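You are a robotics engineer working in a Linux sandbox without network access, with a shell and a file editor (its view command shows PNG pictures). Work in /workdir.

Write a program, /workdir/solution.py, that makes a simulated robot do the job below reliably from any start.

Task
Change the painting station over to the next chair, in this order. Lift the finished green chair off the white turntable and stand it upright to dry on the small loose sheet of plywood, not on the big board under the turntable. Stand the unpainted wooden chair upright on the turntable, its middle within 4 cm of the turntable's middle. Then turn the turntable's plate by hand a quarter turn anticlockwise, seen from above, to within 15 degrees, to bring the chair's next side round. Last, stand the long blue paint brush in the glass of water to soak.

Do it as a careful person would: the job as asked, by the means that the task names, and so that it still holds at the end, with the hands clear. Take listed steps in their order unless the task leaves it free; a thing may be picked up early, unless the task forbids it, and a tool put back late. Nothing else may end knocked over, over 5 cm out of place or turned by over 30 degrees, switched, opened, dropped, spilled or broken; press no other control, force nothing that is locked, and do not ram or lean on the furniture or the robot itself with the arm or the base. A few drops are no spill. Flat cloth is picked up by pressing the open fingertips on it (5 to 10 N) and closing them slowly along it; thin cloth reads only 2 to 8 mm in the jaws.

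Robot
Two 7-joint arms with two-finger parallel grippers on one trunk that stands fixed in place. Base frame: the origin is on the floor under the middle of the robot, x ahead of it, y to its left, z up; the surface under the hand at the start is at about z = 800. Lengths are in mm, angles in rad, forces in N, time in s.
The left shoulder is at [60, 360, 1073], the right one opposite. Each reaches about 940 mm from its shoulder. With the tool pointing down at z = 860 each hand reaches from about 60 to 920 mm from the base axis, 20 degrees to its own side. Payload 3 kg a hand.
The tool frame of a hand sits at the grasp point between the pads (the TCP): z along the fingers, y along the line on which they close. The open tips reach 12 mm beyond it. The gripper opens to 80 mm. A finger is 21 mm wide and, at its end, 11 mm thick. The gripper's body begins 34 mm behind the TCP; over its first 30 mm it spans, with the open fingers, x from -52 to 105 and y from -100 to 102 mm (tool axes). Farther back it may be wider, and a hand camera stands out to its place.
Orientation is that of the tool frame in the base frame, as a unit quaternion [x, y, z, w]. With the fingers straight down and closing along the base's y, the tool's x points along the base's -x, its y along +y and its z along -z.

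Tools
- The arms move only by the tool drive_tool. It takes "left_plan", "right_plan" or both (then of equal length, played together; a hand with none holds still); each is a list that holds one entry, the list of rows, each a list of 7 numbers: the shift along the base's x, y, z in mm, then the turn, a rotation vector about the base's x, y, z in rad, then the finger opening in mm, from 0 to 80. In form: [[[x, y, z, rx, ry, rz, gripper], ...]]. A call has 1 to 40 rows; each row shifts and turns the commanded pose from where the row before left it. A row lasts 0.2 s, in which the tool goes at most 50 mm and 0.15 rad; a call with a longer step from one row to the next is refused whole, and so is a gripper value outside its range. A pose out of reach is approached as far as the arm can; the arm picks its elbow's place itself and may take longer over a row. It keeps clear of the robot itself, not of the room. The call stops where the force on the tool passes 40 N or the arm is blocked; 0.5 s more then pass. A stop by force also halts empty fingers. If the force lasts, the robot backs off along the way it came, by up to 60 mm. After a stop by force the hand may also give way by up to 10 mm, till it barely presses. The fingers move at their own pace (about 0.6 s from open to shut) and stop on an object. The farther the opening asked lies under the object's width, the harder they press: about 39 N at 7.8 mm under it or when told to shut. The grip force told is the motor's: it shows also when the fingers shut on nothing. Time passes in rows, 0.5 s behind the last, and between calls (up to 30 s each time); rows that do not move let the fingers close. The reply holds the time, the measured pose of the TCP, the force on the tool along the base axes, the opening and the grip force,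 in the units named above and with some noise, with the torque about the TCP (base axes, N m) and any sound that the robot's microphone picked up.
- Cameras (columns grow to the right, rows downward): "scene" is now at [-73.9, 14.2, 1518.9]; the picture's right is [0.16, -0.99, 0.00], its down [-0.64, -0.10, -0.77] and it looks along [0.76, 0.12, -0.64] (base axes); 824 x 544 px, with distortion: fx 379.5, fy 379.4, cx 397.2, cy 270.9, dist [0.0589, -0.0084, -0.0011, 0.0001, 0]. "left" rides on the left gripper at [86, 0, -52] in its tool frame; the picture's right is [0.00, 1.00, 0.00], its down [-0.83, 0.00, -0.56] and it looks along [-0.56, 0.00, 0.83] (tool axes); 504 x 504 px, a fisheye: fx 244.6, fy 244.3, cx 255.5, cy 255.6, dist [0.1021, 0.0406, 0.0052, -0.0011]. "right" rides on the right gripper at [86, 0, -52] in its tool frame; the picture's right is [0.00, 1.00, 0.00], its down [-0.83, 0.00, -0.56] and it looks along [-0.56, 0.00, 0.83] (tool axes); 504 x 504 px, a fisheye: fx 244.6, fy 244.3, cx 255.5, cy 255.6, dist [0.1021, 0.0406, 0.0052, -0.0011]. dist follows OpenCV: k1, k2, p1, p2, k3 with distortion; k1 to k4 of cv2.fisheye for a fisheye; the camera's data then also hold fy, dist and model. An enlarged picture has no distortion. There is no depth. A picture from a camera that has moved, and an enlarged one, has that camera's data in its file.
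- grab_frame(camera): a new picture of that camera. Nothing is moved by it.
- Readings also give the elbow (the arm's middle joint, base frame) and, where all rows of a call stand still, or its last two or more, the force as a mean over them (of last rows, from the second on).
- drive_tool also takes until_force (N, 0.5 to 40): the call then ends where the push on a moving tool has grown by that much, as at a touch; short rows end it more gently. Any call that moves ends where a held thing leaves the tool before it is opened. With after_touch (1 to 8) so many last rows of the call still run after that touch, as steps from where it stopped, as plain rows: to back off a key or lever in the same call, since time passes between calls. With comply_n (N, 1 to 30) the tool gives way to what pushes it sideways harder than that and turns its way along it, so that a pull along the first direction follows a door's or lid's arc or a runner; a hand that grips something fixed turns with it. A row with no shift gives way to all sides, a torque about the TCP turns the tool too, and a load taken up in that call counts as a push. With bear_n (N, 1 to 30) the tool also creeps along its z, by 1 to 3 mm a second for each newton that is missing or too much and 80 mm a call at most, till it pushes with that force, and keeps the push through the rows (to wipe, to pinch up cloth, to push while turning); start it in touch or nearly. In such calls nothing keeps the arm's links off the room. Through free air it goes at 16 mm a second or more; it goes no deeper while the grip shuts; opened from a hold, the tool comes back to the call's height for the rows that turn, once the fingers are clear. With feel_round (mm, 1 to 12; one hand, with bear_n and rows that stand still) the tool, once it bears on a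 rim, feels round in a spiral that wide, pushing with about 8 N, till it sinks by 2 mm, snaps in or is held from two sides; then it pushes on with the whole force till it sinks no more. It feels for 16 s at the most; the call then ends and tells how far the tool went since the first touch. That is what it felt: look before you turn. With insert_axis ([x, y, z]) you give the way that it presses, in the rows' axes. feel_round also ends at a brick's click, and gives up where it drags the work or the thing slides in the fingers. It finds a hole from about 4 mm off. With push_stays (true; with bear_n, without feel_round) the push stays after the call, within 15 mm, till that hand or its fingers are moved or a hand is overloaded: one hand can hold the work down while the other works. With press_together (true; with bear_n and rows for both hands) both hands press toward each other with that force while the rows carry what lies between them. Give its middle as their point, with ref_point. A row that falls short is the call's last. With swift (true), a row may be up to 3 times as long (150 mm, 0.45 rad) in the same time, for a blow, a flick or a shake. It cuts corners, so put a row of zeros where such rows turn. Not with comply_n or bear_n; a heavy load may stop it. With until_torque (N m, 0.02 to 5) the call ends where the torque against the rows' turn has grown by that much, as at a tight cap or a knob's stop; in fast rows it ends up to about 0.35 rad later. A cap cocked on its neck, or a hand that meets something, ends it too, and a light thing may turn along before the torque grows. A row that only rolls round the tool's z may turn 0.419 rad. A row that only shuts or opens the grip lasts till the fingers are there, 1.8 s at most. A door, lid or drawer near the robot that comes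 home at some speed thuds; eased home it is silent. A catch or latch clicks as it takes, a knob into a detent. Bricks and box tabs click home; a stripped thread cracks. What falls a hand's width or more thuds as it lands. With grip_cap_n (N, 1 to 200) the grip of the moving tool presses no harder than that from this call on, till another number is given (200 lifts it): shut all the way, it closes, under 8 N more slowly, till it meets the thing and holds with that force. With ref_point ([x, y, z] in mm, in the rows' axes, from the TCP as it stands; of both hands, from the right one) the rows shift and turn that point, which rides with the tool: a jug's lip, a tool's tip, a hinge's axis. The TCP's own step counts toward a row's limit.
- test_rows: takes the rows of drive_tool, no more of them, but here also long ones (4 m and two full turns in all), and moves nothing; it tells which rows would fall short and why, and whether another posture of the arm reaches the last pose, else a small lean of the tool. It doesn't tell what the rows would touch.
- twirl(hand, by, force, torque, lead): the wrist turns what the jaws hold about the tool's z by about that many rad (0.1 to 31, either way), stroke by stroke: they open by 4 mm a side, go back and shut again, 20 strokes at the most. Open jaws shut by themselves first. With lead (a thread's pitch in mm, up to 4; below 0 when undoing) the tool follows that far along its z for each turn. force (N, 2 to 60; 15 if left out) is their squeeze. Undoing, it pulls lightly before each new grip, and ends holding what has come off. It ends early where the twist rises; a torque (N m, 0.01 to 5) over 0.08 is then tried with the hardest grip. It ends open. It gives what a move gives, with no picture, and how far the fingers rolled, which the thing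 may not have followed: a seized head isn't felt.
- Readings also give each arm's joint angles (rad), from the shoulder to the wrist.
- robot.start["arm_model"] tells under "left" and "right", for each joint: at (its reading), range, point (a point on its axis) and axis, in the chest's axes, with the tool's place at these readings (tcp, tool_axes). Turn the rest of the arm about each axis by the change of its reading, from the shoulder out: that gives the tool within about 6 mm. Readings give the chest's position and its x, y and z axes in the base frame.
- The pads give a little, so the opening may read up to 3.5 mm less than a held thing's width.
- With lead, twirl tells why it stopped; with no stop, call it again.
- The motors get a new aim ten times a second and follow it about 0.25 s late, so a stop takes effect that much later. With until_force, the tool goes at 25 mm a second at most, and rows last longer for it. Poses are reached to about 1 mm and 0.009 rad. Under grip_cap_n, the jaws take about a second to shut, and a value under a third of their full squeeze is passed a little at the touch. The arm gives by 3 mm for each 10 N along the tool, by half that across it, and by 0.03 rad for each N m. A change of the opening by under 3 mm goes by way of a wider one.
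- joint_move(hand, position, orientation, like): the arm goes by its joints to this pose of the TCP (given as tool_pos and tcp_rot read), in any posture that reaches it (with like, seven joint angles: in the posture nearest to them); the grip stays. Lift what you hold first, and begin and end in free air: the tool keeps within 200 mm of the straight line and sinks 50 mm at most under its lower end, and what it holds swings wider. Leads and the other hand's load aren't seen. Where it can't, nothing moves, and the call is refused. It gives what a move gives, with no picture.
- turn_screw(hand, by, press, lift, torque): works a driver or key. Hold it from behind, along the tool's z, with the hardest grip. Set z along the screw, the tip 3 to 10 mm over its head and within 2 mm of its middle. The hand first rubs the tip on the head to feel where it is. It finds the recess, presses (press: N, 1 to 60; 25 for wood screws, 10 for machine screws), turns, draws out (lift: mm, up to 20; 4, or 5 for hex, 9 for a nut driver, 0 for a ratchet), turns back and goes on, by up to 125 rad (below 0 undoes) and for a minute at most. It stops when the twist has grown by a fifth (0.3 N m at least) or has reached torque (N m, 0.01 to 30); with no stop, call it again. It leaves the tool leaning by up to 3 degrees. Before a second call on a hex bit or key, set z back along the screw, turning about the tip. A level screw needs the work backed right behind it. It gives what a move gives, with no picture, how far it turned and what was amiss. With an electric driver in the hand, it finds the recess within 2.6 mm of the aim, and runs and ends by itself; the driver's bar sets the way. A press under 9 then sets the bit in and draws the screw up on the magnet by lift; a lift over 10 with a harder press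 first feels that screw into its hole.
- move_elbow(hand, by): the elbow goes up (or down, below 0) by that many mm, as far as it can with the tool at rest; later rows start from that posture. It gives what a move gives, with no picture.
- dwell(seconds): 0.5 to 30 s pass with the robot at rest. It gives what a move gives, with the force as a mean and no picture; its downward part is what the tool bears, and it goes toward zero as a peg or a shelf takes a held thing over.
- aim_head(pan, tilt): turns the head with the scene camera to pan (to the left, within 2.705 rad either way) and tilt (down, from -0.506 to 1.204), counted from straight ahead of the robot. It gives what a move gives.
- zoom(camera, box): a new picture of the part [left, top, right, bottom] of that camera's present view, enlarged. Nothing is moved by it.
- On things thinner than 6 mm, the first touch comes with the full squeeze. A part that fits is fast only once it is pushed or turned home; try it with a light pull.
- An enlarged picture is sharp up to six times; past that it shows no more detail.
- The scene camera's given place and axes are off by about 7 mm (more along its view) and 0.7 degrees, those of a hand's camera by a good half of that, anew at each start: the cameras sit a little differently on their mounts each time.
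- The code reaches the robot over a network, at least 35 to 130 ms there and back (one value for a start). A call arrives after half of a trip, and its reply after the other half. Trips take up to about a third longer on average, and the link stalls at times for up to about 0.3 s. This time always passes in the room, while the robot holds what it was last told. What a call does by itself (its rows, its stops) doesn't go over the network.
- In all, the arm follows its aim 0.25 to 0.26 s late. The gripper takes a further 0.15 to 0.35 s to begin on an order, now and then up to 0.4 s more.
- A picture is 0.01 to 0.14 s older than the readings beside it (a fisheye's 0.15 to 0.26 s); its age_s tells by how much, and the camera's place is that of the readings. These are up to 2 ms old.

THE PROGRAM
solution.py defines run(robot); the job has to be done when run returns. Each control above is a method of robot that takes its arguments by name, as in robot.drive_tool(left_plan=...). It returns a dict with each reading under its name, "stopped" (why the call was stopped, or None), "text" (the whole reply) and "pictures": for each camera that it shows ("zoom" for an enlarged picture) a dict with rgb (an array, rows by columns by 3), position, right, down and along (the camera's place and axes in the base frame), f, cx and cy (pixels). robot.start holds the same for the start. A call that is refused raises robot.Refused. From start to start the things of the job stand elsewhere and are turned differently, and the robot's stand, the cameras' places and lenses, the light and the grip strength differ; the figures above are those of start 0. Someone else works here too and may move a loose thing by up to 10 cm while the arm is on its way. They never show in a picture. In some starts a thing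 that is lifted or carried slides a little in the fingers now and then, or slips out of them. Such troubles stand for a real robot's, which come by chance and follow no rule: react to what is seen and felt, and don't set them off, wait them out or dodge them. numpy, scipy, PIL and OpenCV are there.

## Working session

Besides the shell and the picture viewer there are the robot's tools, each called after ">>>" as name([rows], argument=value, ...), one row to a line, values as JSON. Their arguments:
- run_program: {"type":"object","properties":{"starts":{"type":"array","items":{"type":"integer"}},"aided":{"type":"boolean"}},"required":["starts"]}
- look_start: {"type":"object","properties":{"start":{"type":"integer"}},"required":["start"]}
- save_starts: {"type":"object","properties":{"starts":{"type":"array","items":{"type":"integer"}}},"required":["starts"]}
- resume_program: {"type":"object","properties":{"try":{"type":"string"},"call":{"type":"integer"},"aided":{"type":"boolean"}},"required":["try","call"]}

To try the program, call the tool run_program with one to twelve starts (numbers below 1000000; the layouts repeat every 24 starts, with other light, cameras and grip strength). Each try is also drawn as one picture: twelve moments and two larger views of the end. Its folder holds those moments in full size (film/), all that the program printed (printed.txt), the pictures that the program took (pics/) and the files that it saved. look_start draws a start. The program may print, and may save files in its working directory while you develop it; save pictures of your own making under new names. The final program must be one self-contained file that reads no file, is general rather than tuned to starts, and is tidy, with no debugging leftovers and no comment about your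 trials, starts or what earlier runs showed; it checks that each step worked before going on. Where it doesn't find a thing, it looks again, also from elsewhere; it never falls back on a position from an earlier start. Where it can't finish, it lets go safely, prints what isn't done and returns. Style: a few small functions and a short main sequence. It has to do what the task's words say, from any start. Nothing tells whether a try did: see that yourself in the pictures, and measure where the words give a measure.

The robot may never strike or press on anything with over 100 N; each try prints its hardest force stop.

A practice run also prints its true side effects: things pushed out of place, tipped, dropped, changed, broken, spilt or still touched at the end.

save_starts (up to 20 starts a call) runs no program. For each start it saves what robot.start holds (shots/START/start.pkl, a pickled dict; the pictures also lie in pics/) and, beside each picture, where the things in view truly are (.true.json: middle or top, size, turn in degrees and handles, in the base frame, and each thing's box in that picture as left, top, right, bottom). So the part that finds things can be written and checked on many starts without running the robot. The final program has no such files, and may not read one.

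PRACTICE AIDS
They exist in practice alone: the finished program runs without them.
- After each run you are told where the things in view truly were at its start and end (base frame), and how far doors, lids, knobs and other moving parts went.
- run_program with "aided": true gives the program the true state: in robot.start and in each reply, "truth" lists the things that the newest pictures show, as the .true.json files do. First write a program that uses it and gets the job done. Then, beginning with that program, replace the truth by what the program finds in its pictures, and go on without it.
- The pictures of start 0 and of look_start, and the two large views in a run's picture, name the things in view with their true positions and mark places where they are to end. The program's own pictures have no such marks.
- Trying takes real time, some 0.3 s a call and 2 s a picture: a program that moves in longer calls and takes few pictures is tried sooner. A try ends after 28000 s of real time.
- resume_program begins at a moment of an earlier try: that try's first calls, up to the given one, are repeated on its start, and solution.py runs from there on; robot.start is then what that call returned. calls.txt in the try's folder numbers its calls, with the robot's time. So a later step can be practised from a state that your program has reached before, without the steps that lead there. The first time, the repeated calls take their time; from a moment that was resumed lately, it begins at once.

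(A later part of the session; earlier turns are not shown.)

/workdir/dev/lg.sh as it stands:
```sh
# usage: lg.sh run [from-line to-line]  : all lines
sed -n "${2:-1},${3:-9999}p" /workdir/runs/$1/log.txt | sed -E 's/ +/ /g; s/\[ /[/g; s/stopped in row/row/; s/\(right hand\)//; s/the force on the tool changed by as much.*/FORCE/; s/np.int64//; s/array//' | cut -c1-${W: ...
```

>>> run_program(starts=[264,265,266,267,268,269,270,271,272,273,274,275])

```text
start 264: the program ran to its end; ended at 313 s after 129 calls; force stops 1, the hardest at 40 N; side effects: none; picture: runs/041_start264/film.png
truly, at the start (base frame, mm): finished model chair middle [951.0, -306.0, 965.0], turned 132.0 degrees; plywood sheet middle [440.0, 307.0, 804.0], turned -136.0 degrees; small wooden chair middle [696.0, -368.0, 885.0], turned 50.0 degrees; turntable top [973.0, -341.0, 880.0], turned 180.0 degrees; turntable plate middle [973.0, -341.0, 872.0], turned to 0.0 degrees (shut 0.0, open 90.0); blue art brush middle [390.0, -77.0, 805.0], turned 100.0 degrees; rinsing glass middle [544.0, -203.0, 846.0], turned -10.0 degrees
truly, at the end (base frame, mm): finished model chair middle [437.0, 315.0, 894.0], turned -150.0 degrees; plywood sheet middle [440.0, 307.0, 804.0], turned -136.0 degrees; small wooden chair middle [969.0, -366.0, 965.0], turned 166.0 degrees; turntable top [973.0, -341.0, 880.0], turned -90.0 degrees; turntable plate middle [973.0, -341.0, 872.0], turned to 90.3 degrees (shut 0.0, open 90.0); blue art brush middle [539.0, -240.0, 902.0], turned 81.0 degrees; rinsing glass middle [544.0, -203.0, 846.0], turned -10.0 degrees; lid of the green paint middle [620.0, 295.0, 845.0], turned 180.0 degrees; teach arm upper link middle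 [913.0, 108.0, 927.0], turned to -0.0 degrees (shut 0.0, open 60.0); teach arm fore link middle [904.0, 82.0, 890.0], turned to 0.0 degrees (shut 0.0, open 100.0)
truly, parts that move: turntable plate turns from 0 (shut) to 90 (open) degrees: 0 at the start, 0 to 90.3 on the way, 90.3 at the end; teach arm upper link turns from 0 (shut) to 60 (open) degrees: -0 at the start, -0 to -0 on the way, -0 at the end; teach arm fore link turns from 0 (shut) to 100 (open) degrees: 0 at the start, 0 to 0 on the way, 0 at the end; teach arm hand turns from 0 (shut) to 110 (open) degrees: 0 at the start, 0 to 0 on the way, 0 at the end; teach arm swivel turns from 0 (shut) to -45 (open) degrees: -0 at the start, -0 to -0 on the way, -0 at the end; turntable knob turns from -135 (shut) to 135 (open) degrees: -0 at the start, -0 to -0 on the way, -0 at the end; yellow play button slides from 0 (shut) to 1 (open) mm: -0 at the start, -0 to -0 on the way, -0 at the end; power switch turns from 0 (shut) to 28 (open) degrees: 0 at the start, 0 to 0 on the way, 0 at the end
Done: stand the green chair on the plywood sheet
Done: stand the wooden chair on the turntable
Done: turn the plate a quarter turn
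Done: stand the brush in the glass

start 265: the program ran to its end; ended at 343 s after 148 calls; force stops 0; side effects: none; picture: runs/041_start265/film.png
truly, at the start (base frame, mm): finished model chair middle [950.0, -290.0, 965.0], turned -37.0 degrees; plywood sheet middle [334.0, 207.0, 804.0], turned -107.0 degrees; small wooden chair middle [574.0, -473.0, 885.0], turned -31.0 degrees; turntable top [924.0, -341.0, 880.0], turned -180.0 degrees; turntable plate middle [924.0, -341.0, 872.0], turned to 0.0 degrees (shut 0.0, open 90.0); blue art brush middle [326.0, -258.0, 805.0], turned 13.0 degrees; rinsing glass middle [302.0, -147.0, 846.0], turned -19.0 degrees; teach arm upper link middle [863.0, 108.0, 927.0], turned to -0.0 degrees (shut 0.0, open 60.0); teach arm fore link middle [854.0, 83.0, 890.0], turned to 0.0 degrees (shut 0.0, open 100.0); lid of the green paint middle [570.0, 295.0, 845.0], turned 180.0 degrees
truly, at the end (base frame, mm): finished model chair middle [336.0, 201.0, 894.0], turned 13.0 degrees; plywood sheet middle [334.0, 207.0, 804.0], turned -107.0 degrees; small wooden chair middle [927.0, -341.0, 965.0], turned 123.0 degrees; turntable top [924.0, -341.0, 880.0], turned -91.0 degrees; turntable plate middle [924.0, -341.0, 872.0], turned to 88.7 degrees (shut 0.0, open 90.0); blue art brush middle [271.0, -168.0, 901.0], turned 38.0 degrees; rinsing glass middle [302.0, -147.0, 846.0], turned -19.0 degrees
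truly, parts that move: turntable plate turns from 0 (shut) to 90 (open) degrees: 0 at the start, -0.1 to 88.8 on the way, 88.7 at the end; teach arm upper link turns from 0 (shut) to 60 (open) degrees: -0 at the start, -0 to -0 on the way, -0 at the end; teach arm fore link turns from 0 (shut) to 100 (open) degrees: 0 at the start, 0 to 0 on the way, 0 at the end; teach arm hand turns from 0 (shut) to 110 (open) degrees: 0 at the start, 0 to 0 on the way, 0 at the end; turntable knob turns from -135 (shut) to 135 (open) degrees: -0 at the start, -0 to -0 on the way, -0 at the end; yellow play button slides from 0 (shut) to 1 (open) mm: -0 at the start, -0 to -0 on the way, -0 at the end; power switch turns from 0 (shut) to 28 (open) degrees: 0 at the start, 0 to 0 on the way, 0 at the end; teach arm swivel turns from 0 (shut) to -45 (open) degrees: -0 at the start, -0 to -0 on the way, -0 at the end
Done: stand the green chair on the plywood sheet
Done: stand the wooden chair on the turntable
Done: turn the plate a quarter turn
Done: stand the brush in the glass

start 266: the program ran to its end; ended at 335 s after 138 calls; force stops 0; side effects: none; picture: runs/041_start266/film.png
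truly, at the start (base frame, mm): finished model chair middle [963.0, -378.0, 965.0], turned -54.0 degrees; plywood sheet middle [378.0, 128.0, 804.0], turned 115.0 degrees; small wooden chair middle [693.0, -425.0, 885.0], turned 73.0 degrees; turntable top [923.0, -391.0, 880.0], turned 180.0 degrees; turntable plate middle [923.0, -391.0, 872.0], turned to 0.0 degrees (shut 0.0, open 90.0); blue art brush middle [334.0, -444.0, 805.0], turned -10.0 degrees; rinsing glass middle [293.0, -330.0, 846.0], turned 142.0 degrees; lid of the green paint middle [570.0, 245.0, 845.0], turned 180.0 degrees; teach arm upper link middle [863.0, 58.0, 927.0], turned to -0.0 degrees (shut 0.0, open 60.0); lid of the blue paint middle [650.0, 245.0, 845.0], turned 180.0 degrees; pot of green paint middle [570.0, 245.0, 823.0], turned 180.0 degrees; teach arm fore link middle [854.0, 32.0, 890.0], turned to 0.0 degrees (shut 0.0, open 100.0); pot of blue paint middle [650.0, 245.0, 823.0], turned 180.0 degrees
truly, at the end (base frame, mm): finished model chair middle [371.0, 121.0, 894.0], turned -34.0 degrees; plywood sheet middle [378.0, 128.0, 804.0], turned 115.0 degrees; small wooden chair middle [923.0, -388.0, 965.0], turned -105.0 degrees; turntable top [923.0, -391.0, 880.0], turned -89.0 degrees; turntable plate middle [923.0, -391.0, 872.0], turned to 91.0 degrees (shut 0.0, open 90.0); blue art brush middle [275.0, -363.0, 901.0], turned 64.0 degrees; rinsing glass middle [293.0, -330.0, 846.0], turned 142.0 degrees
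truly, parts that move: turntable plate turns from 0 (shut) to 90 (open) degrees: 0 at the start, -0.1 to 91.1 on the way, 91 at the end; teach arm upper link turns from 0 (shut) to 60 (open) degrees: -0 at the start, -0 to -0 on the way, -0 at the end; teach arm fore link turns from 0 (shut) to 100 (open) degrees: 0 at the start, 0 to 0 on the way, 0 at the end; teach arm hand turns from 0 (shut) to 110 (open) degrees: 0 at the start, 0 to 0 on the way, 0 at the end; teach arm swivel turns from 0 (shut) to -45 (open) degrees: -0 at the start, -0 to -0 on the way, -0 at the end; turntable knob turns from -135 (shut) to 135 (open) degrees: -0 at the start, -0 to -0 on the way, -0 at the end; yellow play button slides from 0 (shut) to 1 (open) mm: -0 at the start, -0 to -0 on the way, -0 at the end; power switch turns from 0 (shut) to 28 (open) degrees: 0 at the start, 0 to 0 on the way, 0 at the end
Done: stand the green chair on the plywood sheet
Done: stand the wooden chair on the turntable
Done: turn the plate a quarter turn
Done: stand the brush in the glass

start 267: the program ran to its end; ended at 386 s after 150 calls; force stops 1, the hardest at 40 N; side effects: none; picture: runs/041_start267/film.png
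truly, at the start (base frame, mm): finished model chair middle [944.0, -266.0, 965.0], turned -18.0 degrees; plywood sheet middle [434.0, 94.0, 804.0], turned -23.0 degrees; small wooden chair middle [625.0, -431.0, 885.0], turned -112.0 degrees; turntable top [973.0, -341.0, 880.0], turned 180.0 degrees; turntable plate middle [973.0, -341.0, 872.0], turned to 0.0 degrees (shut 0.0, open 90.0); blue art brush middle [340.0, -281.0, 805.0], turned -55.0 degrees; rinsing glass middle [422.0, -104.0, 846.0], turned -120.0 degrees; lid of the green paint middle [620.0, 295.0, 845.0], turned 180.0 degrees; teach arm upper link middle [913.0, 108.0, 927.0], turned to -0.0 degrees (shut 0.0, open 60.0)
truly, at the end (base frame, mm): finished model chair middle [428.0, 89.0, 894.0], turned -37.0 degrees; plywood sheet middle [434.0, 94.0, 804.0], turned -23.0 degrees; small wooden chair middle [975.0, -341.0, 965.0], turned 30.0 degrees; turntable top [973.0, -341.0, 880.0], turned -93.0 degrees; turntable plate middle [973.0, -341.0, 872.0], turned to 86.8 degrees (shut 0.0, open 90.0); blue art brush middle [387.0, -118.0, 902.0], turned 20.0 degrees; rinsing glass middle [422.0, -104.0, 846.0], turned -120.0 degrees; teach arm fore link middle [904.0, 82.0, 890.0], turned to 0.0 degrees (shut 0.0, open 100.0); teach arm upper link middle [913.0, 108.0, 927.0], turned to -0.0 degrees (shut 0.0, open 60.0)
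truly, parts that move: turntable plate turns from 0 (shut) to 90 (open) degrees: 0 at the start, -0.1 to 86.8 on the way, 86.8 at the end; teach arm upper link turns from 0 (shut) to 60 (open) degrees: -0 at the start, -0 to -0 on the way, -0 at the end; teach arm fore link turns from 0 (shut) to 100 (open) degrees: 0 at the start, 0 to 0 on the way, 0 at the end; teach arm hand turns from 0 (shut) to 110 (open) degrees: 0 at the start, 0 to 0 on the way, 0 at the end; teach arm swivel turns from 0 (shut) to -45 (open) degrees: -0 at the start, -0 to -0 on the way, -0 at the end; turntable knob turns from -135 (shut) to 135 (open) degrees: -0 at the start, -0 to -0 on the way, -0 at the end; yellow play button slides from 0 (shut) to 1 (open) mm: -0 at the start, -0 to -0 on the way, -0 at the end
Done: stand the green chair on the plywood sheet
Done: stand the wooden chair on the turntable
Done: turn the plate a quarter turn
Done: stand the brush in the glass

start 268: the program ran to its end; ended at 272 s after 113 calls; force stops 0; side effects: none; picture: runs/041_start268/film.png
truly, at the start (base frame, mm): finished model chair middle [939.0, -349.0, 965.0], turned -129.0 degrees; plywood sheet middle [451.0, 142.0, 804.0], turned -97.0 degrees; small wooden chair middle [772.0, -488.0, 885.0], turned -123.0 degrees; turntable top [974.0, -391.0, 880.0], turned -180.0 degrees; turntable plate middle [974.0, -391.0, 872.0], turned to 0.0 degrees (shut 0.0, open 90.0); blue art brush middle [527.0, -222.0, 805.0], turned 129.0 degrees; rinsing glass middle [332.0, -44.0, 846.0], turned 160.0 degrees
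truly, at the end (base frame, mm): finished model chair middle [445.0, 136.0, 894.0], turned -21.0 degrees; plywood sheet middle [451.0, 142.0, 804.0], turned -97.0 degrees; small wooden chair middle [974.0, -390.0, 965.0], turned 62.0 degrees; turntable plate middle [974.0, -391.0, 872.0], turned to 91.8 degrees (shut 0.0, open 90.0); blue art brush middle [296.0, -33.0, 901.0], turned -18.0 degrees; rinsing glass middle [332.0, -44.0, 846.0], turned 160.0 degrees
truly, parts that move: turntable plate turns from 0 (shut) to 90 (open) degrees: 0 at the start, -0.2 to 92 on the way, 91.8 at the end; teach arm fore link turns from 0 (shut) to 100 (open) degrees: 0 at the start, 0 to 0 on the way, 0 at the end; turntable knob turns from -135 (shut) to 135 (open) degrees: -0 at the start, -0 to -0 on the way, -0 at the end; teach arm upper link turns from 0 (shut) to 60 (open) degrees: -0 at the start, -0 to -0 on the way, -0 at the end; yellow play button slides from 0 (shut) to 1 (open) mm: -0 at the start, -0 to -0 on the way, -0 at the end; teach arm hand turns from 0 (shut) to 110 (open) degrees: 0 at the start, 0 to 0 on the way, 0 at the end; teach arm swivel turns from 0 (shut) to -45 (open) degrees: -0 at the start, -0 to -0 on the way, -0 at the end
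Done: stand the green chair on the plywood sheet
Done: stand the wooden chair on the turntable
Done: turn the plate a quarter turn
Done: stand the brush in the glass

start 269: the program ran to its end; ended at 370 s after 160 calls; force stops 0; side effects: none; picture: runs/041_start269/film.png
truly, at the start (base frame, mm): finished model chair middle [993.0, -361.0, 965.0], turned -79.0 degrees; plywood sheet middle [475.0, 21.0, 804.0], turned -23.0 degrees; small wooden chair middle [612.0, -523.0, 885.0], turned 145.0 degrees; turntable top [924.0, -391.0, 880.0], turned -180.0 degrees; turntable plate middle [924.0, -391.0, 872.0], turned to 0.0 degrees (shut 0.0, open 90.0); blue art brush middle [416.0, -476.0, 805.0], turned 127.0 degrees; rinsing glass middle [502.0, -245.0, 846.0], turned -108.0 degrees; lid of the green paint middle [570.0, 245.0, 845.0], turned 180.0 degrees
truly, at the end (base frame, mm): finished model chair middle [470.0, 24.0, 894.0], turned -128.0 degrees; plywood sheet middle [475.0, 21.0, 804.0], turned -23.0 degrees; small wooden chair middle [926.0, -387.0, 965.0], turned -92.0 degrees; turntable top [924.0, -391.0, 880.0], turned -91.0 degrees; turntable plate middle [924.0, -391.0, 872.0], turned to 88.6 degrees (shut 0.0, open 90.0); blue art brush middle [485.0, -278.0, 902.0], turned 60.0 degrees; rinsing glass middle [502.0, -245.0, 846.0], turned -108.0 degrees; teach arm upper link middle [863.0, 58.0, 927.0], turned to -0.0 degrees (shut 0.0, open 60.0); teach arm fore link middle [854.0, 33.0, 890.0], turned to 0.0 degrees (shut 0.0, open 100.0); teach arm hand middle [849.0, 49.0, 838.0], turned to 0.0 degrees (shut 0.0, open 110.0); teach arm swivel middle [887.0, 83.0, 884.0], turned to -0.0 degrees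 (shut 0.0, open -45.0); lid of the green paint middle [570.0, 245.0, 845.0], turned 180.0 degrees; lid of the blue paint middle [650.0, 245.0, 845.0], turned 180.0 degrees
truly, parts that move: turntable plate turns from 0 (shut) to 90 (open) degrees: 0 at the start, -0.1 to 88.6 on the way, 88.6 at the end; teach arm fore link turns from 0 (shut) to 100 (open) degrees: 0 at the start, 0 to 0 on the way, 0 at the end; teach arm upper link turns from 0 (shut) to 60 (open) degrees: -0 at the start, -0 to -0 on the way, -0 at the end; teach arm hand turns from 0 (shut) to 110 (open) degrees: 0 at the start, 0 to 0 on the way, 0 at the end; turntable knob turns from -135 (shut) to 135 (open) degrees: -0 at the start, -0 to -0 on the way, -0 at the end; yellow play button slides from 0 (shut) to 1 (open) mm: -0 at the start, -0 to -0 on the way, -0 at the end; power switch turns from 0 (shut) to 28 (open) degrees: 0 at the start, 0 to 0 on the way, 0 at the end; teach arm swivel turns from 0 (shut) to -45 (open) degrees: -0 at the start, -0 to -0 on the way, -0 at the end
Done: stand the green chair on the plywood sheet
Done: stand the wooden chair on the turntable
Done: turn the plate a quarter turn
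Done: stand the brush in the glass

start 270: the program ran to its end; ended at 385 s after 157 calls; force stops 0; side effects: none; picture: runs/041_start270/film.png
truly, at the start (base frame, mm): finished model chair middle [999.0, -312.0, 965.0], turned -126.0 degrees; plywood sheet middle [325.0, 188.0, 804.0], turned -80.0 degrees; small wooden chair middle [673.0, -391.0, 885.0], turned -16.0 degrees; turntable top [924.0, -341.0, 880.0], turned -180.0 degrees; turntable plate middle [924.0, -341.0, 872.0], turned to 0.0 degrees (shut 0.0, open 90.0); blue art brush middle [313.0, -172.0, 805.0], turned -149.0 degrees; rinsing glass middle [463.0, -321.0, 846.0], turned -118.0 degrees
truly, at the end (base frame, mm): finished model chair middle [320.0, 159.0, 894.0], turned -63.0 degrees; plywood sheet middle [325.0, 188.0, 804.0], turned -80.0 degrees; small wooden chair middle [920.0, -345.0, 965.0], turned 134.0 degrees; turntable top [924.0, -341.0, 880.0], turned -91.0 degrees; turntable plate middle [924.0, -341.0, 872.0], turned to 88.5 degrees (shut 0.0, open 90.0); blue art brush middle [426.0, -322.0, 902.0], turned 1.0 degrees; rinsing glass middle [463.0, -321.0, 846.0], turned -118.0 degrees
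truly, parts that move: turntable plate turns from 0 (shut) to 90 (open) degrees: 0 at the start, 0 to 88.5 on the way, 88.5 at the end; teach arm upper link turns from 0 (shut) to 60 (open) degrees: -0 at the start, -0 to -0 on the way, -0 at the end; teach arm fore link turns from 0 (shut) to 100 (open) degrees: 0 at the start, 0 to 0 on the way, 0 at the end; teach arm hand turns from 0 (shut) to 110 (open) degrees: 0 at the start, 0 to 0 on the way, 0 at the end; teach arm swivel turns from 0 (shut) to -45 (open) degrees: -0 at the start, -0 to -0 on the way, -0 at the end
Done: stand the green chair on the plywood sheet
Trying again: the hand was stopped: stopped in row 8 (right hand): the held thing left the tool; the commanded pose is now the measured one
Trying again: the hand was stopped: stopped in row 9 (right hand): the held thing left the tool; the commanded pose is now the measured one
Done: stand the wooden chair on the turntable
Done: turn the plate a quarter turn
Done: stand the brush in the glass

start 271: the program ran to its end; ended at 322 s after 123 calls; force stops 0; side effects: none; picture: runs/041_start271/film.png
truly, at the start (base frame, mm): finished model chair middle [1000.0, -316.0, 965.0], turned -114.0 degrees; plywood sheet middle [325.0, 71.0, 804.0], turned 112.0 degrees; small wooden chair middle [749.0, -451.0, 885.0], turned 105.0 degrees; turntable top [924.0, -341.0, 880.0], turned -180.0 degrees; turntable plate middle [924.0, -341.0, 872.0], turned to 0.0 degrees (shut 0.0, open 90.0); blue art brush middle [327.0, -149.0, 805.0], turned 149.0 degrees; rinsing glass middle [500.0, -272.0, 846.0], turned 100.0 degrees; teach arm upper link middle [863.0, 108.0, 927.0], turned to -0.0 degrees (shut 0.0, open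 60.0); teach arm fore link middle [854.0, 83.0, 890.0], turned to 0.0 degrees (shut 0.0, open 100.0); teach arm hand middle [849.0, 99.0, 838.0], turned to 0.0 degrees (shut 0.0, open 110.0); lid of the green paint middle [570.0, 295.0, 845.0], turned 180.0 degrees; teach arm swivel middle [887.0, 133.0, 884.0], turned to -0.0 degrees (shut 0.0, open -45.0); lid of the blue paint middle [650.0, 295.0, 845.0], turned 180.0 degrees; pot of green paint middle [570.0, 295.0, 823.0], turned 180.0 degrees; pot of blue paint middle [650.0, 295.0, 823.0], turned 180.0 degrees; lid of the red paint middle [730.0, 295.0, 845.0], turned 180.0 degrees
truly, at the end (base frame, mm): finished model chair middle [316.0, 73.0, 894.0], turned -97.0 degrees; plywood sheet middle [325.0, 71.0, 804.0], turned 112.0 degrees; small wooden chair middle [923.0, -337.0, 965.0], turned -105.0 degrees; turntable top [924.0, -341.0, 880.0], turned -92.0 degrees; turntable plate middle [924.0, -341.0, 872.0], turned to 87.8 degrees (shut 0.0, open 90.0); blue art brush middle [468.0, -252.0, 901.0], turned -37.0 degrees; rinsing glass middle [500.0, -272.0, 846.0], turned 100.0 degrees
truly, parts that move: turntable plate turns from 0 (shut) to 90 (open) degrees: 0 at the start, 0 to 87.9 on the way, 87.8 at the end; teach arm upper link turns from 0 (shut) to 60 (open) degrees: -0 at the start, -0 to -0 on the way, -0 at the end; teach arm fore link turns from 0 (shut) to 100 (open) degrees: 0 at the start, 0 to 0 on the way, 0 at the end; teach arm hand turns from 0 (shut) to 110 (open) degrees: 0 at the start, 0 to 0 on the way, 0 at the end; teach arm swivel turns from 0 (shut) to -45 (open) degrees: -0 at the start, -0 to -0 on the way, -0 at the end; turntable knob turns from -135 (shut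) to 135 (open) degrees: -0 at the start, -0 to -0 on the way, -0 at the end; yellow play button slides from 0 (shut) to 1 (open) mm: -0 at the start, -0 to -0 on the way, -0 at the end; power switch turns from 0 (shut) to 28 (open) degrees: 0 at the start, 0 to 0 on the way, 0 at the end
Done: stand the green chair on the plywood sheet
Done: stand the wooden chair on the turntable
Done: turn the plate a quarter turn
Done: stand the brush in the glass

start 272: the program ran to its end; ended at 266 s after 111 calls; force stops 0; side effects: none; picture: runs/041_start272/film.png
truly, at the start (base frame, mm): finished model chair middle [941.0, -297.0, 965.0], turned -107.0 degrees; plywood sheet middle [348.0, 219.0, 804.0], turned 98.0 degrees; small wooden chair middle [606.0, -438.0, 885.0], turned 82.0 degrees; turntable top [873.0, -341.0, 880.0], turned 180.0 degrees; turntable plate middle [873.0, -341.0, 872.0], turned to 0.0 degrees (shut 0.0, open 90.0); blue art brush middle [421.0, -382.0, 805.0], turned 106.0 degrees; rinsing glass middle [369.0, -178.0, 846.0], turned -147.0 degrees; teach arm upper link middle [813.0, 108.0, 927.0], turned to -0.0 degrees (shut 0.0, open 60.0); teach arm fore link middle [804.0, 82.0, 890.0], turned to 0.0 degrees (shut 0.0, open 100.0); lid of the green paint middle [520.0, 295.0, 845.0], turned 180.0 degrees
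truly, at the end (base frame, mm): finished model chair middle [351.0, 214.0, 894.0], turned 22.0 degrees; plywood sheet middle [348.0, 219.0, 804.0], turned 98.0 degrees; small wooden chair middle [875.0, -341.0, 965.0], turned -127.0 degrees; turntable top [873.0, -341.0, 880.0], turned -94.0 degrees; turntable plate middle [873.0, -341.0, 872.0], turned to 85.7 degrees (shut 0.0, open 90.0); blue art brush middle [331.0, -182.0, 901.0], turned 3.0 degrees; rinsing glass middle [369.0, -178.0, 846.0], turned -147.0 degrees; teach arm fore link middle [804.0, 82.0, 890.0], turned to 0.0 degrees (shut 0.0, open 100.0); teach arm upper link middle [813.0, 108.0, 927.0], turned to -0.0 degrees (shut 0.0, open 60.0)
truly, parts that move: turntable plate turns from 0 (shut) to 90 (open) degrees: 0 at the start, 0 to 85.7 on the way, 85.7 at the end; teach arm upper link turns from 0 (shut) to 60 (open) degrees: -0 at the start, -0 to -0 on the way, -0 at the end; teach arm fore link turns from 0 (shut) to 100 (open) degrees: 0 at the start, 0 to 0 on the way, 0 at the end; teach arm hand turns from 0 (shut) to 110 (open) degrees: 0 at the start, 0 to 0 on the way, 0 at the end; teach arm swivel turns from 0 (shut) to -45 (open) degrees: -0 at the start, -0 to -0 on the way, -0 at the end; turntable knob turns from -135 (shut) to 135 (open) degrees: -0 at the start, -0 to -0 on the way, -0 at the end; yellow play button slides from 0 (shut) to 1 (open) mm: -0 at the start, -0 to -0 on the way, -0 at the end; power switch turns from 0 (shut) to 28 (open) degrees: 0 at the start, 0 to 0 on the way, 0 at the end
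Done: stand the green chair on the plywood sheet
Done: stand the wooden chair on the turntable
Done: turn the plate a quarter turn
Done: stand the brush in the glass

start 273: the program ran to its end; ended at 320 s after 139 calls; force stops 0; side effects: none; picture: runs/041_start273/film.png
truly, at the start (base frame, mm): finished model chair middle [813.0, -338.0, 965.0], turned 93.0 degrees; plywood sheet middle [359.0, 195.0, 804.0], turned 170.0 degrees; small wooden chair middle [551.0, -443.0, 885.0], turned -120.0 degrees; turntable plate middle [874.0, -341.0, 872.0], turned to 0.0 degrees (shut 0.0, open 90.0); blue art brush middle [390.0, -191.0, 805.0], turned -94.0 degrees; rinsing glass middle [235.0, -76.0, 846.0], turned 8.0 degrees; teach arm upper link middle [813.0, 108.0, 927.0], turned to -0.0 degrees (shut 0.0, open 60.0); teach arm fore link middle [804.0, 83.0, 890.0], turned to 0.0 degrees (shut 0.0, open 100.0); teach arm hand middle [799.0, 99.0, 838.0], turned to 0.0 degrees (shut 0.0, open 110.0); teach arm swivel middle [837.0, 133.0, 884.0], turned to -0.0 degrees (shut 0.0, open -45.0); yellow signal wire middle [869.0, 92.0, 868.0]; lid of the blue paint middle [600.0, 295.0, 845.0], turned 180.0 degrees; lid of the red paint middle [680.0, 295.0, 845.0], turned 180.0 degrees; lid of the green paint middle [520.0, 295.0, 845.0], turned 180.0 degrees; stirring stick middle [730.0, 245.0, 802.0], turned -4.0 degrees; pot of blue paint middle [600.0, 295.0, 823.0], turned 180.0 degrees
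truly, at the end (base frame, mm): finished model chair middle [364.0, 201.0, 894.0], turned 156.0 degrees; plywood sheet middle [359.0, 195.0, 804.0], turned 170.0 degrees; small wooden chair middle [873.0, -341.0, 965.0], turned 13.0 degrees; turntable plate middle [874.0, -341.0, 872.0], turned to 89.9 degrees (shut 0.0, open 90.0); blue art brush middle [197.0, -74.0, 900.0], turned 1.0 degrees; rinsing glass middle [235.0, -76.0, 846.0], turned 8.0 degrees
truly, parts that move: turntable plate turns from 0 (shut) to 90 (open) degrees: 0 at the start, 0 to 89.9 on the way, 89.9 at the end; teach arm upper link turns from 0 (shut) to 60 (open) degrees: -0 at the start, -0 to -0 on the way, -0 at the end; teach arm fore link turns from 0 (shut) to 100 (open) degrees: 0 at the start, 0 to 0 on the way, 0 at the end; teach arm hand turns from 0 (shut) to 110 (open) degrees: 0 at the start, 0 to 0 on the way, 0 at the end; teach arm swivel turns from 0 (shut) to -45 (open) degrees: -0 at the start, -0 to -0 on the way, -0 at the end; turntable knob turns from -135 (shut) to 135 (open) degrees: -0 at the start, -0 to -0 on the way, -0 at the end; yellow play button slides from 0 (shut) to 1 (open) mm: -0 at the start, -0 to -0 on the way, -0 at the end; power switch turns from 0 (shut) to 28 (open) degrees: 0 at the start, 0 to 0 on the way, 0 at the end
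Done: stand the green chair on the plywood sheet
Done: stand the wooden chair on the turntable
Done: turn the plate a quarter turn
Trying again: the hand was stopped: stopped in row 4 (right hand): the held thing left the tool; the commanded pose is now the measured one
Done: stand the brush in the glass

start 274: the program ran to its end; ended at 292 s after 115 calls; force stops 0; side effects: none; picture: runs/041_start274/film.png
truly, at the start (base frame, mm): finished model chair middle [579.0, -1119.0, 965.0], turned -101.0 degrees; plywood sheet middle [540.0, -460.0, 804.0], turned -141.0 degrees; small wooden chair middle [297.0, -944.0, 885.0], turned 49.0 degrees; turntable top [518.0, -1071.0, 880.0], turned 135.0 degrees; turntable plate middle [518.0, -1071.0, 872.0], turned to 0.0 degrees (shut 0.0, open 90.0); blue art brush middle [135.0, -671.0, 805.0], turned 108.0 degrees; rinsing glass middle [320.0, -634.0, 846.0], turned -164.0 degrees
truly, at the end (base frame, mm): finished model chair middle [532.0, -462.0, 894.0], turned -141.0 degrees; plywood sheet middle [540.0, -460.0, 804.0], turned -141.0 degrees; turntable plate middle [518.0, -1071.0, 872.0], turned to 87.6 degrees (shut 0.0, open 90.0); blue art brush middle [330.0, -598.0, 901.0], turned -105.0 degrees; rinsing glass middle [320.0, -634.0, 846.0], turned -164.0 degrees
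truly, parts that move: turntable plate turns from 0 (shut) to 90 (open) degrees: 0 at the start, -0.5 to 87.7 on the way, 87.6 at the end; teach arm upper link turns from 0 (shut) to 60 (open) degrees: -0 at the start, -0 to -0 on the way, -0 at the end; teach arm fore link turns from 0 (shut) to 100 (open) degrees: 0 at the start, 0 to 0 on the way, 0 at the end; teach arm hand turns from 0 (shut) to 110 (open) degrees: 0 at the start, 0 to 0 on the way, 0 at the end; teach arm swivel turns from 0 (shut) to -45 (open) degrees: -0 at the start, -0 to -0 on the way, -0 at the end; turntable knob turns from -135 (shut) to 135 (open) degrees: -0 at the start, -0 to -0 on the way, -0 at the end; yellow play button slides from 0 (shut) to 1 (open) mm: -0 at the start, -0 to -0 on the way, -0 at the end; power switch turns from 0 (shut) to 28 (open) degrees: 0 at the start, 0 to 0 on the way, 0 at the end
Done: stand the green chair on the plywood sheet
Done: stand the wooden chair on the turntable
Done: turn the plate a quarter turn
Done: stand the brush in the glass

start 275: the program ran to its end; ended at 321 s after 121 calls; force stops 0; side effects: none; picture: runs/041_start275/film.png
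truly, at the start (base frame, mm): finished model chair middle [818.0, -353.0, 965.0], turned -128.0 degrees; plywood sheet middle [329.0, 203.0, 804.0], turned -163.0 degrees; small wooden chair middle [647.0, -368.0, 885.0], turned -99.0 degrees; turntable top [873.0, -341.0, 880.0], turned 180.0 degrees; turntable plate middle [873.0, -341.0, 872.0], turned to -0.0 degrees (shut 0.0, open 90.0); blue art brush middle [409.0, -238.0, 805.0], turned -13.0 degrees; rinsing glass middle [232.0, -136.0, 846.0], turned -93.0 degrees
truly, at the end (base frame, mm): finished model chair middle [324.0, 201.0, 894.0], turned -43.0 degrees; plywood sheet middle [329.0, 203.0, 804.0], turned -163.0 degrees; small wooden chair middle [871.0, -341.0, 965.0], turned 10.0 degrees; turntable plate middle [873.0, -341.0, 872.0], turned to 88.4 degrees (shut 0.0, open 90.0); blue art brush middle [195.0, -135.0, 901.0], turned 1.0 degrees; rinsing glass middle [232.0, -136.0, 846.0], turned -93.0 degrees
truly, parts that move: turntable plate turns from 0 (shut) to 90 (open) degrees: -0 at the start, -0 to 88.4 on the way, 88.4 at the end; teach arm upper link turns from 0 (shut) to 60 (open) degrees: -0 at the start, -0 to -0 on the way, -0 at the end; teach arm fore link turns from 0 (shut) to 100 (open) degrees: 0 at the start, 0 to 0 on the way, 0 at the end; teach arm hand turns from 0 (shut) to 110 (open) degrees: 0 at the start, 0 to 0 on the way, 0 at the end; teach arm swivel turns from 0 (shut) to -45 (open) degrees: -0 at the start, -0 to -0 on the way, -0 at the end; turntable knob turns from -135 (shut) to 135 (open) degrees: -0 at the start, -0 to -0 on the way, -0 at the end; power switch turns from 0 (shut) to 28 (open) degrees: 0 at the start, 0 to 0 on the way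, 0 at the end; yellow play button slides from 0 (shut) to 1 (open) mm: -0 at the start, -0 to -0 on the way, -0 at the end
Done: stand the green chair on the plywood sheet
Done: stand the wooden chair on the turntable
Done: turn the plate a quarter turn
Done: stand the brush in the glass
```

```bash
cd /workdir; for r in 264 267; do echo == $r; grep -n "stopped" runs/041_start$r/log.txt | grep -v "changed by as much" | cut -c1-230; done; echo; W=175 sh dev/lg.sh 041_start264 | sed -n '/PLAN wooden/,/Done: turn/p' | grep -v " joint " | head -60
```

```text
== 264
141:[ 584]   #111 drive r t 273.6 [ 399.  -110.2  812.1] F [-1.4 -0.5  1.2] w 34.1 {'until_force': 2.2} stopped in row 14 (right hand): the force on the tool passed its limit at 40 N (the readings are from after th 
== 267
134:[ 592]   #103 drive r t 279.0 [ 350.4 -300.5  814.3] F [-0.7 -0.6  0.5] w 34.5 {'until_force': 2.2} stopped in row 17 (right hand): the force on the tool passed its limit at 40 N (the readings are from after th 

[451] PLAN wooden chair to turntable ((147), 67, ([0. , -36.8, 127.9]), 'z', [0.68, -0.61, -0.41])
[460] #68 VIEW 17 q [0.25, 0.01, -0.1, 2.21, -1.6, 0.79, -1.06]
[460] track wooden chair True 0.79 [695.7 -365.2 885. ] yaw 48.3 tilt 0.0
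[462] #69 drive r t 182.0 [675.8 -346.2 956.5] F [-0.3 0.6 0.2] w 80.0 
[465] #71 VIEW 18 q [0.18, 0.27, -0.01, 2.21, -1.84, 0.83, -0.71]
[466] track wooden chair True 0.80 [696.4 -366. 885. ] yaw 48.0 tilt 0.0
[468] #72 drive r t 187.7 [724.7 -391.5 927.2] F [0.5 0.8 0.4] w 80.0 {'until_force': 3} 
[470] #73 drive r t 189.8 [724.6 -391.3 927.5] F [0. 0.8 0.1] w 66.7 
[474] #75 VIEW 19 q [0.12, 0.43, -0.05, 2.05, -1.93, 0.76, -0.67]
[474] pick ok
[479] #76 drive r t 195.1 [724.1 -391.6 1061.4] F [-0.4 0.1 -1. ] w 66.7 
[481] #77 drive r t 198.0 [989.1 -350.1 1063.4] F [0.4 -0.7 -0.6] w 66.7 
[485] #79 VIEW 20 q [-0.1, 1.12, 0.2, 0.74, -1.25, 0.32, -1.97]
[485] likeness 0.98 px 9861
[486] hold wooden chair shift 7.8 [955.2 -341.7 1022.7] yaw 76.0 tilt 2.6 assumed [952.6 -340.3 1020.8] yaw 74.9 tilt 0.2
[487] track turntable True 0.78 [974. -337.8 800. ] yaw 0.0 tilt 0.0
[488] #80 drive r t 200.9 [990. -349.6 1062.2] F [1. 0.8 -0.4] w 66.7 
[490] #81 drive r t 202.8 [987.8 -348.9 1034.1] F [-0.7 -0.6 -0.4] w 66.7 {'until_force': 3} 
[494] #82 drive r t 208.4 [988.2 -349.3 1006.8] F [1.1 -0.1 0.4] w 66.7 {'until_force': 2.2} row 25 : FORCE
[497] #84 VIEW 21 q [-0.08, 1.19, 0.17, 0.72, -1.25, 0.3, -1.92]
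[498] likeness 0.98 px 9861
[498] hold wooden chair shift 6.1 [952.6 -338.1 968.3] yaw 74.7 tilt 0.9 assumed [950.7 -337.5 965.7] yaw 73.8 tilt 2.4
[500] #85 drive r t 212.2 [988.2 -349.3 1006.7] F [-0.9 0.7 1. ] w 80.0 
[501] #86 drive r t 214.2 [926.7 -331.6 1037.7] F [0.2 -0.1 -0.2] w 80.0 
[501] #87 drive r t 215.2 [926.6 -331.7 1096.2] F [0.3 -0.2 -1. ] w 80.0 
[501] put ok
[507] #90 VIEW 22 q [0.24, 0.4, -0.05, 1.61, -0.91, 0.66, -1.8]
[517] search wooden chair 150 0.86 [946.4 -333.5 965. ] yaw 74.2 tilt 0.0
[517] SAY Done: stand the wooden chair on the turntable
[538] #92 drive r t 227.8 [927.4 -220.6 1085. ] F [-0.8 -0.2 -0.7] w 0.0 
[539] #93 drive r t 230.1 [942.1 -228. 927.1] F [1.4 -0.5 0.4] w 0.0 
[540] #94 drive r t 231.9 [942.3 -230.1 904.6] F [-0.5 -0.3 0.3] w 0.0 {'until_force': 3} 
[543] #95 drive r t 236.1 [941.9 -227.8 895.4] F [-0.5 0.1 1.1] w 0.0 {'until_force': 2.2} row 18 : FORCE
[549] #96 drive r t 243.9 [854.7 -373.5 895.4] F [1. 0.4 6.1] w 0.0 {'bear_n': 4} 
[551] #97 drive r t 245.6 [855.1 -373.4 923.4] F [-0.2 0.7 0.4] w 0.0 
[552] #98 drive r t 248.0 [840.2 -364.5 1084.7] F [0. 0.6 0.5] w 0.0 
[552] drag_plate ok
[553] #99 drive r t 250.4 [840.2 -364.7 1084.8] F [-0.1 -0.2 -0.1] w 79.5 
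[559] #102 VIEW 23 q [0.24, 0.41, -0.07, 1.6, -0.89, 0.65, -1.83]
[565] search wooden chair 150 0.97 [967. -364.6 965. ] yaw 165.9 tilt 0.0
[565] SAY Done: turn the plate a quarter turn
```

```bash
cd /workdir; sed -n '131,152p' runs/041_start264/log.txt | cut -c1-200; echo; sed -n '124,145p' runs/041_start267/log.txt | cut -c1-200; grep -h "passed its limit" runs/0[2-4]*/log.txt | cut -c1-170; grep -n "#111\|^111\|^110" runs/041_start264/calls.txt
```

```text
[ 567] PLAN brush to glass (np.int64(0), 6, array([-37.,   0.,   9.]), 'z', [0.0, 0.0, -1.0])
[ 570]   #103 joint r t 258.5 [ 633.2 -163.9 1120.5] F [ 0.6  0.1 -0.6] w 79.5   
[ 571]   #104 joint r t 260.0 [ 399.4 -113.4 1082.1] F [ 0.4 -0.3 -0.9] w 79.5   
[ 574] #106 VIEW 24 q [0.54, -0.4, 0.09, 2.46, 0.03, 1.08, -1.14]
[ 574] track glass True 1.27 [ 542.7 -200.4  800. ] yaw 0.0 tilt 0.0
[ 574] track brush True 1.00 [390.7 -74.8 803.6] yaw 99.9 tilt 0.0
[ 576]   #107 drive r t 264.8 [ 395.7 -111.8  883.8] F [0.3 1.4 0.2] w 34.0   
[ 579] #109 VIEW 25 q [0.53, -0.02, 0.11, 2.67, 0.01, 0.49, -1.12]
[ 580] track brush True 1.00 [392.4 -74.  803.6] yaw 99.9 tilt 0.0
[ 582]   #110 drive r t 270.4 [ 400.1 -110.2  819.1] F [-0.4  0.5  0.5] w 34.0 {'until_force': 3}  
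[ 584]   #111 drive r t 273.6 [ 399.  -110.2  812.1] F [-1.4 -0.5  1.2] w 34.1 {'until_force': 2.2} stopped in row 14 (right hand): the force on the tool passed its limit at 40 N (the readings are fro
[ 585]   #112 drive r t 274.4 [ 399.  -110.2  812.1] F [-0.2  0.4  0.3] w 34.0   
[ 586]   #113 drive r t 276.6 [ 399.  -110.2  812.6] F [-0.2  0.3  1. ] w 5.8   
[ 586] pick ok
[ 590]   #114 drive r t 280.7 [ 400.3 -109.6  956.3] F [-0.4  0.7  0.2] w 5.8   
[ 594]   #115 drive r t 284.7 [ 439.2 -140.5 1089.8] F [-0.6 -0.1  1.7] w 5.8   
[ 596] #117 VIEW 26 q [0.58, 0.3, 0.27, 1.82, -0.67, 2.16, -0.52]
[ 597] track glass True 1.13 [ 544.8 -202.   800. ] yaw 0.0 tilt 0.0
[ 599]   #118 drive r t 288.4 [ 540.1 -229.6 1090.3] F [-0.3 -0.4 -0.6] w 5.8   
[ 604]   #119 drive r t 294.4 [ 539.5 -228.1  980.8] F [-0.3  0.3 -0.5] w 5.8 {'until_force': 3}  
[ 611]   #120 drive r t 300.1 [ 540.1 -228.1  953.5] F [ 0.4  0.1 -0.2] w 5.8 {'until_force': 2.2} stopped in row 26 (right hand): the force on the tool changed by as much as was asked; the commanded 
[ 614] #122 VIEW 27 q [0.44, 0.53, 0.17, 1.83, -0.84, 1.86, -0.52]

[ 576]   #95 joint r t 261.2 [ 611.5 -350.9 1136.3] F [ 0.6 -0.2  0.7] w 79.4   
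[ 578]   #96 joint r t 263.7 [ 365.2 -316.5 1084.7] F [-0.3  0.   0.3] w 79.4   
[ 580] #98 VIEW 20 q [0.08, -0.69, -0.06, 2.65, 0.19, 1.33, -2.22]
[ 581] track plywood sheet True 0.83 [432.6  98.3 800. ] yaw 156.6 tilt 0.0
[ 582] track glass True 0.92 [ 419.4 -103.6  800. ] yaw 0.0 tilt 0.0
[ 583] track brush True 0.85 [ 334.1 -275.2  803.6] yaw -54.7 tilt 0.0
[ 585]   #99 drive r t 269.3 [ 362.  -313.7  881.6] F [ 0.4 -0.7  0.1] w 34.3   
[ 587] #101 VIEW 21 q [0.16, -0.27, -0.08, 2.92, 0.33, 0.65, -2.38]
[ 588] track brush True 0.87 [ 334.3 -277.1  803.6] yaw -55.0 tilt 0.0
[ 590]   #102 drive r t 275.1 [ 350.5 -300.4  823.2] F [-0.3  0.4  0.4] w 34.3 {'until_force': 3}  
[ 592]   #103 drive r t 279.0 [ 350.4 -300.5  814.3] F [-0.7 -0.6  0.5] w 34.5 {'until_force': 2.2} stopped in row 17 (right hand): the force on the tool passed its limit at 40 N (the readings are fro
[ 593]   #104 drive r t 279.8 [ 350.5 -300.5  815.4] F [0.1 0.3 0.3] w 34.5   
[ 595]   #105 drive r t 282.4 [ 350.4 -300.6  815.3] F [-0.2  0.  -0.7] w 7.8   
[ 595] pick ok
[ 597]   #106 drive r t 284.7 [ 349.1 -300.5  875.1] F [0.  0.8 0.6] w 7.8   
[ 602]   #107 drive r t 290.9 [ 512.3 -333.3  875.1] F [ 0.4  0.4 -1.6] w 7.8   
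[ 605] #109 VIEW 22 q [0.18, 0.06, -0.13, 2.72, -0.06, 0.1, 0.1]
[ 606]   #110 drive r t 293.3 [ 511.6 -333.2  875.5] F [ 0.2  0.1 -0.2] w 7.8   
[ 607]   #111 drive r t 295.5 [ 511.3 -333.3  844.7] F [ 1.1 -0.3 -0.3] w 7.8 {'until_force': 3}  
[ 612]   #112 drive r t 301.7 [ 511.3 -333.6  815.1] F [0.2 0.1 0. ] w 7.8 {'until_force': 2.2} stopped in row 27 (right hand): the force on the tool changed by as much as was asked; the commanded pos
[ 615] #114 VIEW 23 q [0.17, 0.27, -0.11, 2.69, -0.07, -0.08, 0.12]
[ 617]   #115 drive r t 305.4 [ 511.4 -333.6  815.1] F [0.3 0.6 0.3] w 33.5   
[1464]   #240 drive r t 746.9 [ 344.1 -529.4  815.1] F [-0.6  0.8  0.6] w 14.0 {'until_force': 2.2} stopped in row 31 (right hand): the force on the tool passed its limit
[ 584]   #111 drive r t 273.6 [ 399.  -110.2  812.1] F [-1.4 -0.5  1.2] w 34.1 {'until_force': 2.2} stopped in row 14 (right hand): the force on the tool passed its limit
[ 592]   #103 drive r t 279.0 [ 350.4 -300.5  814.3] F [-0.7 -0.6  0.5] w 34.5 {'until_force': 2.2} stopped in row 17 (right hand): the force on the tool passed its limit
110:110 270.4 s drive_tool
111:111 273.6 s drive_tool
```

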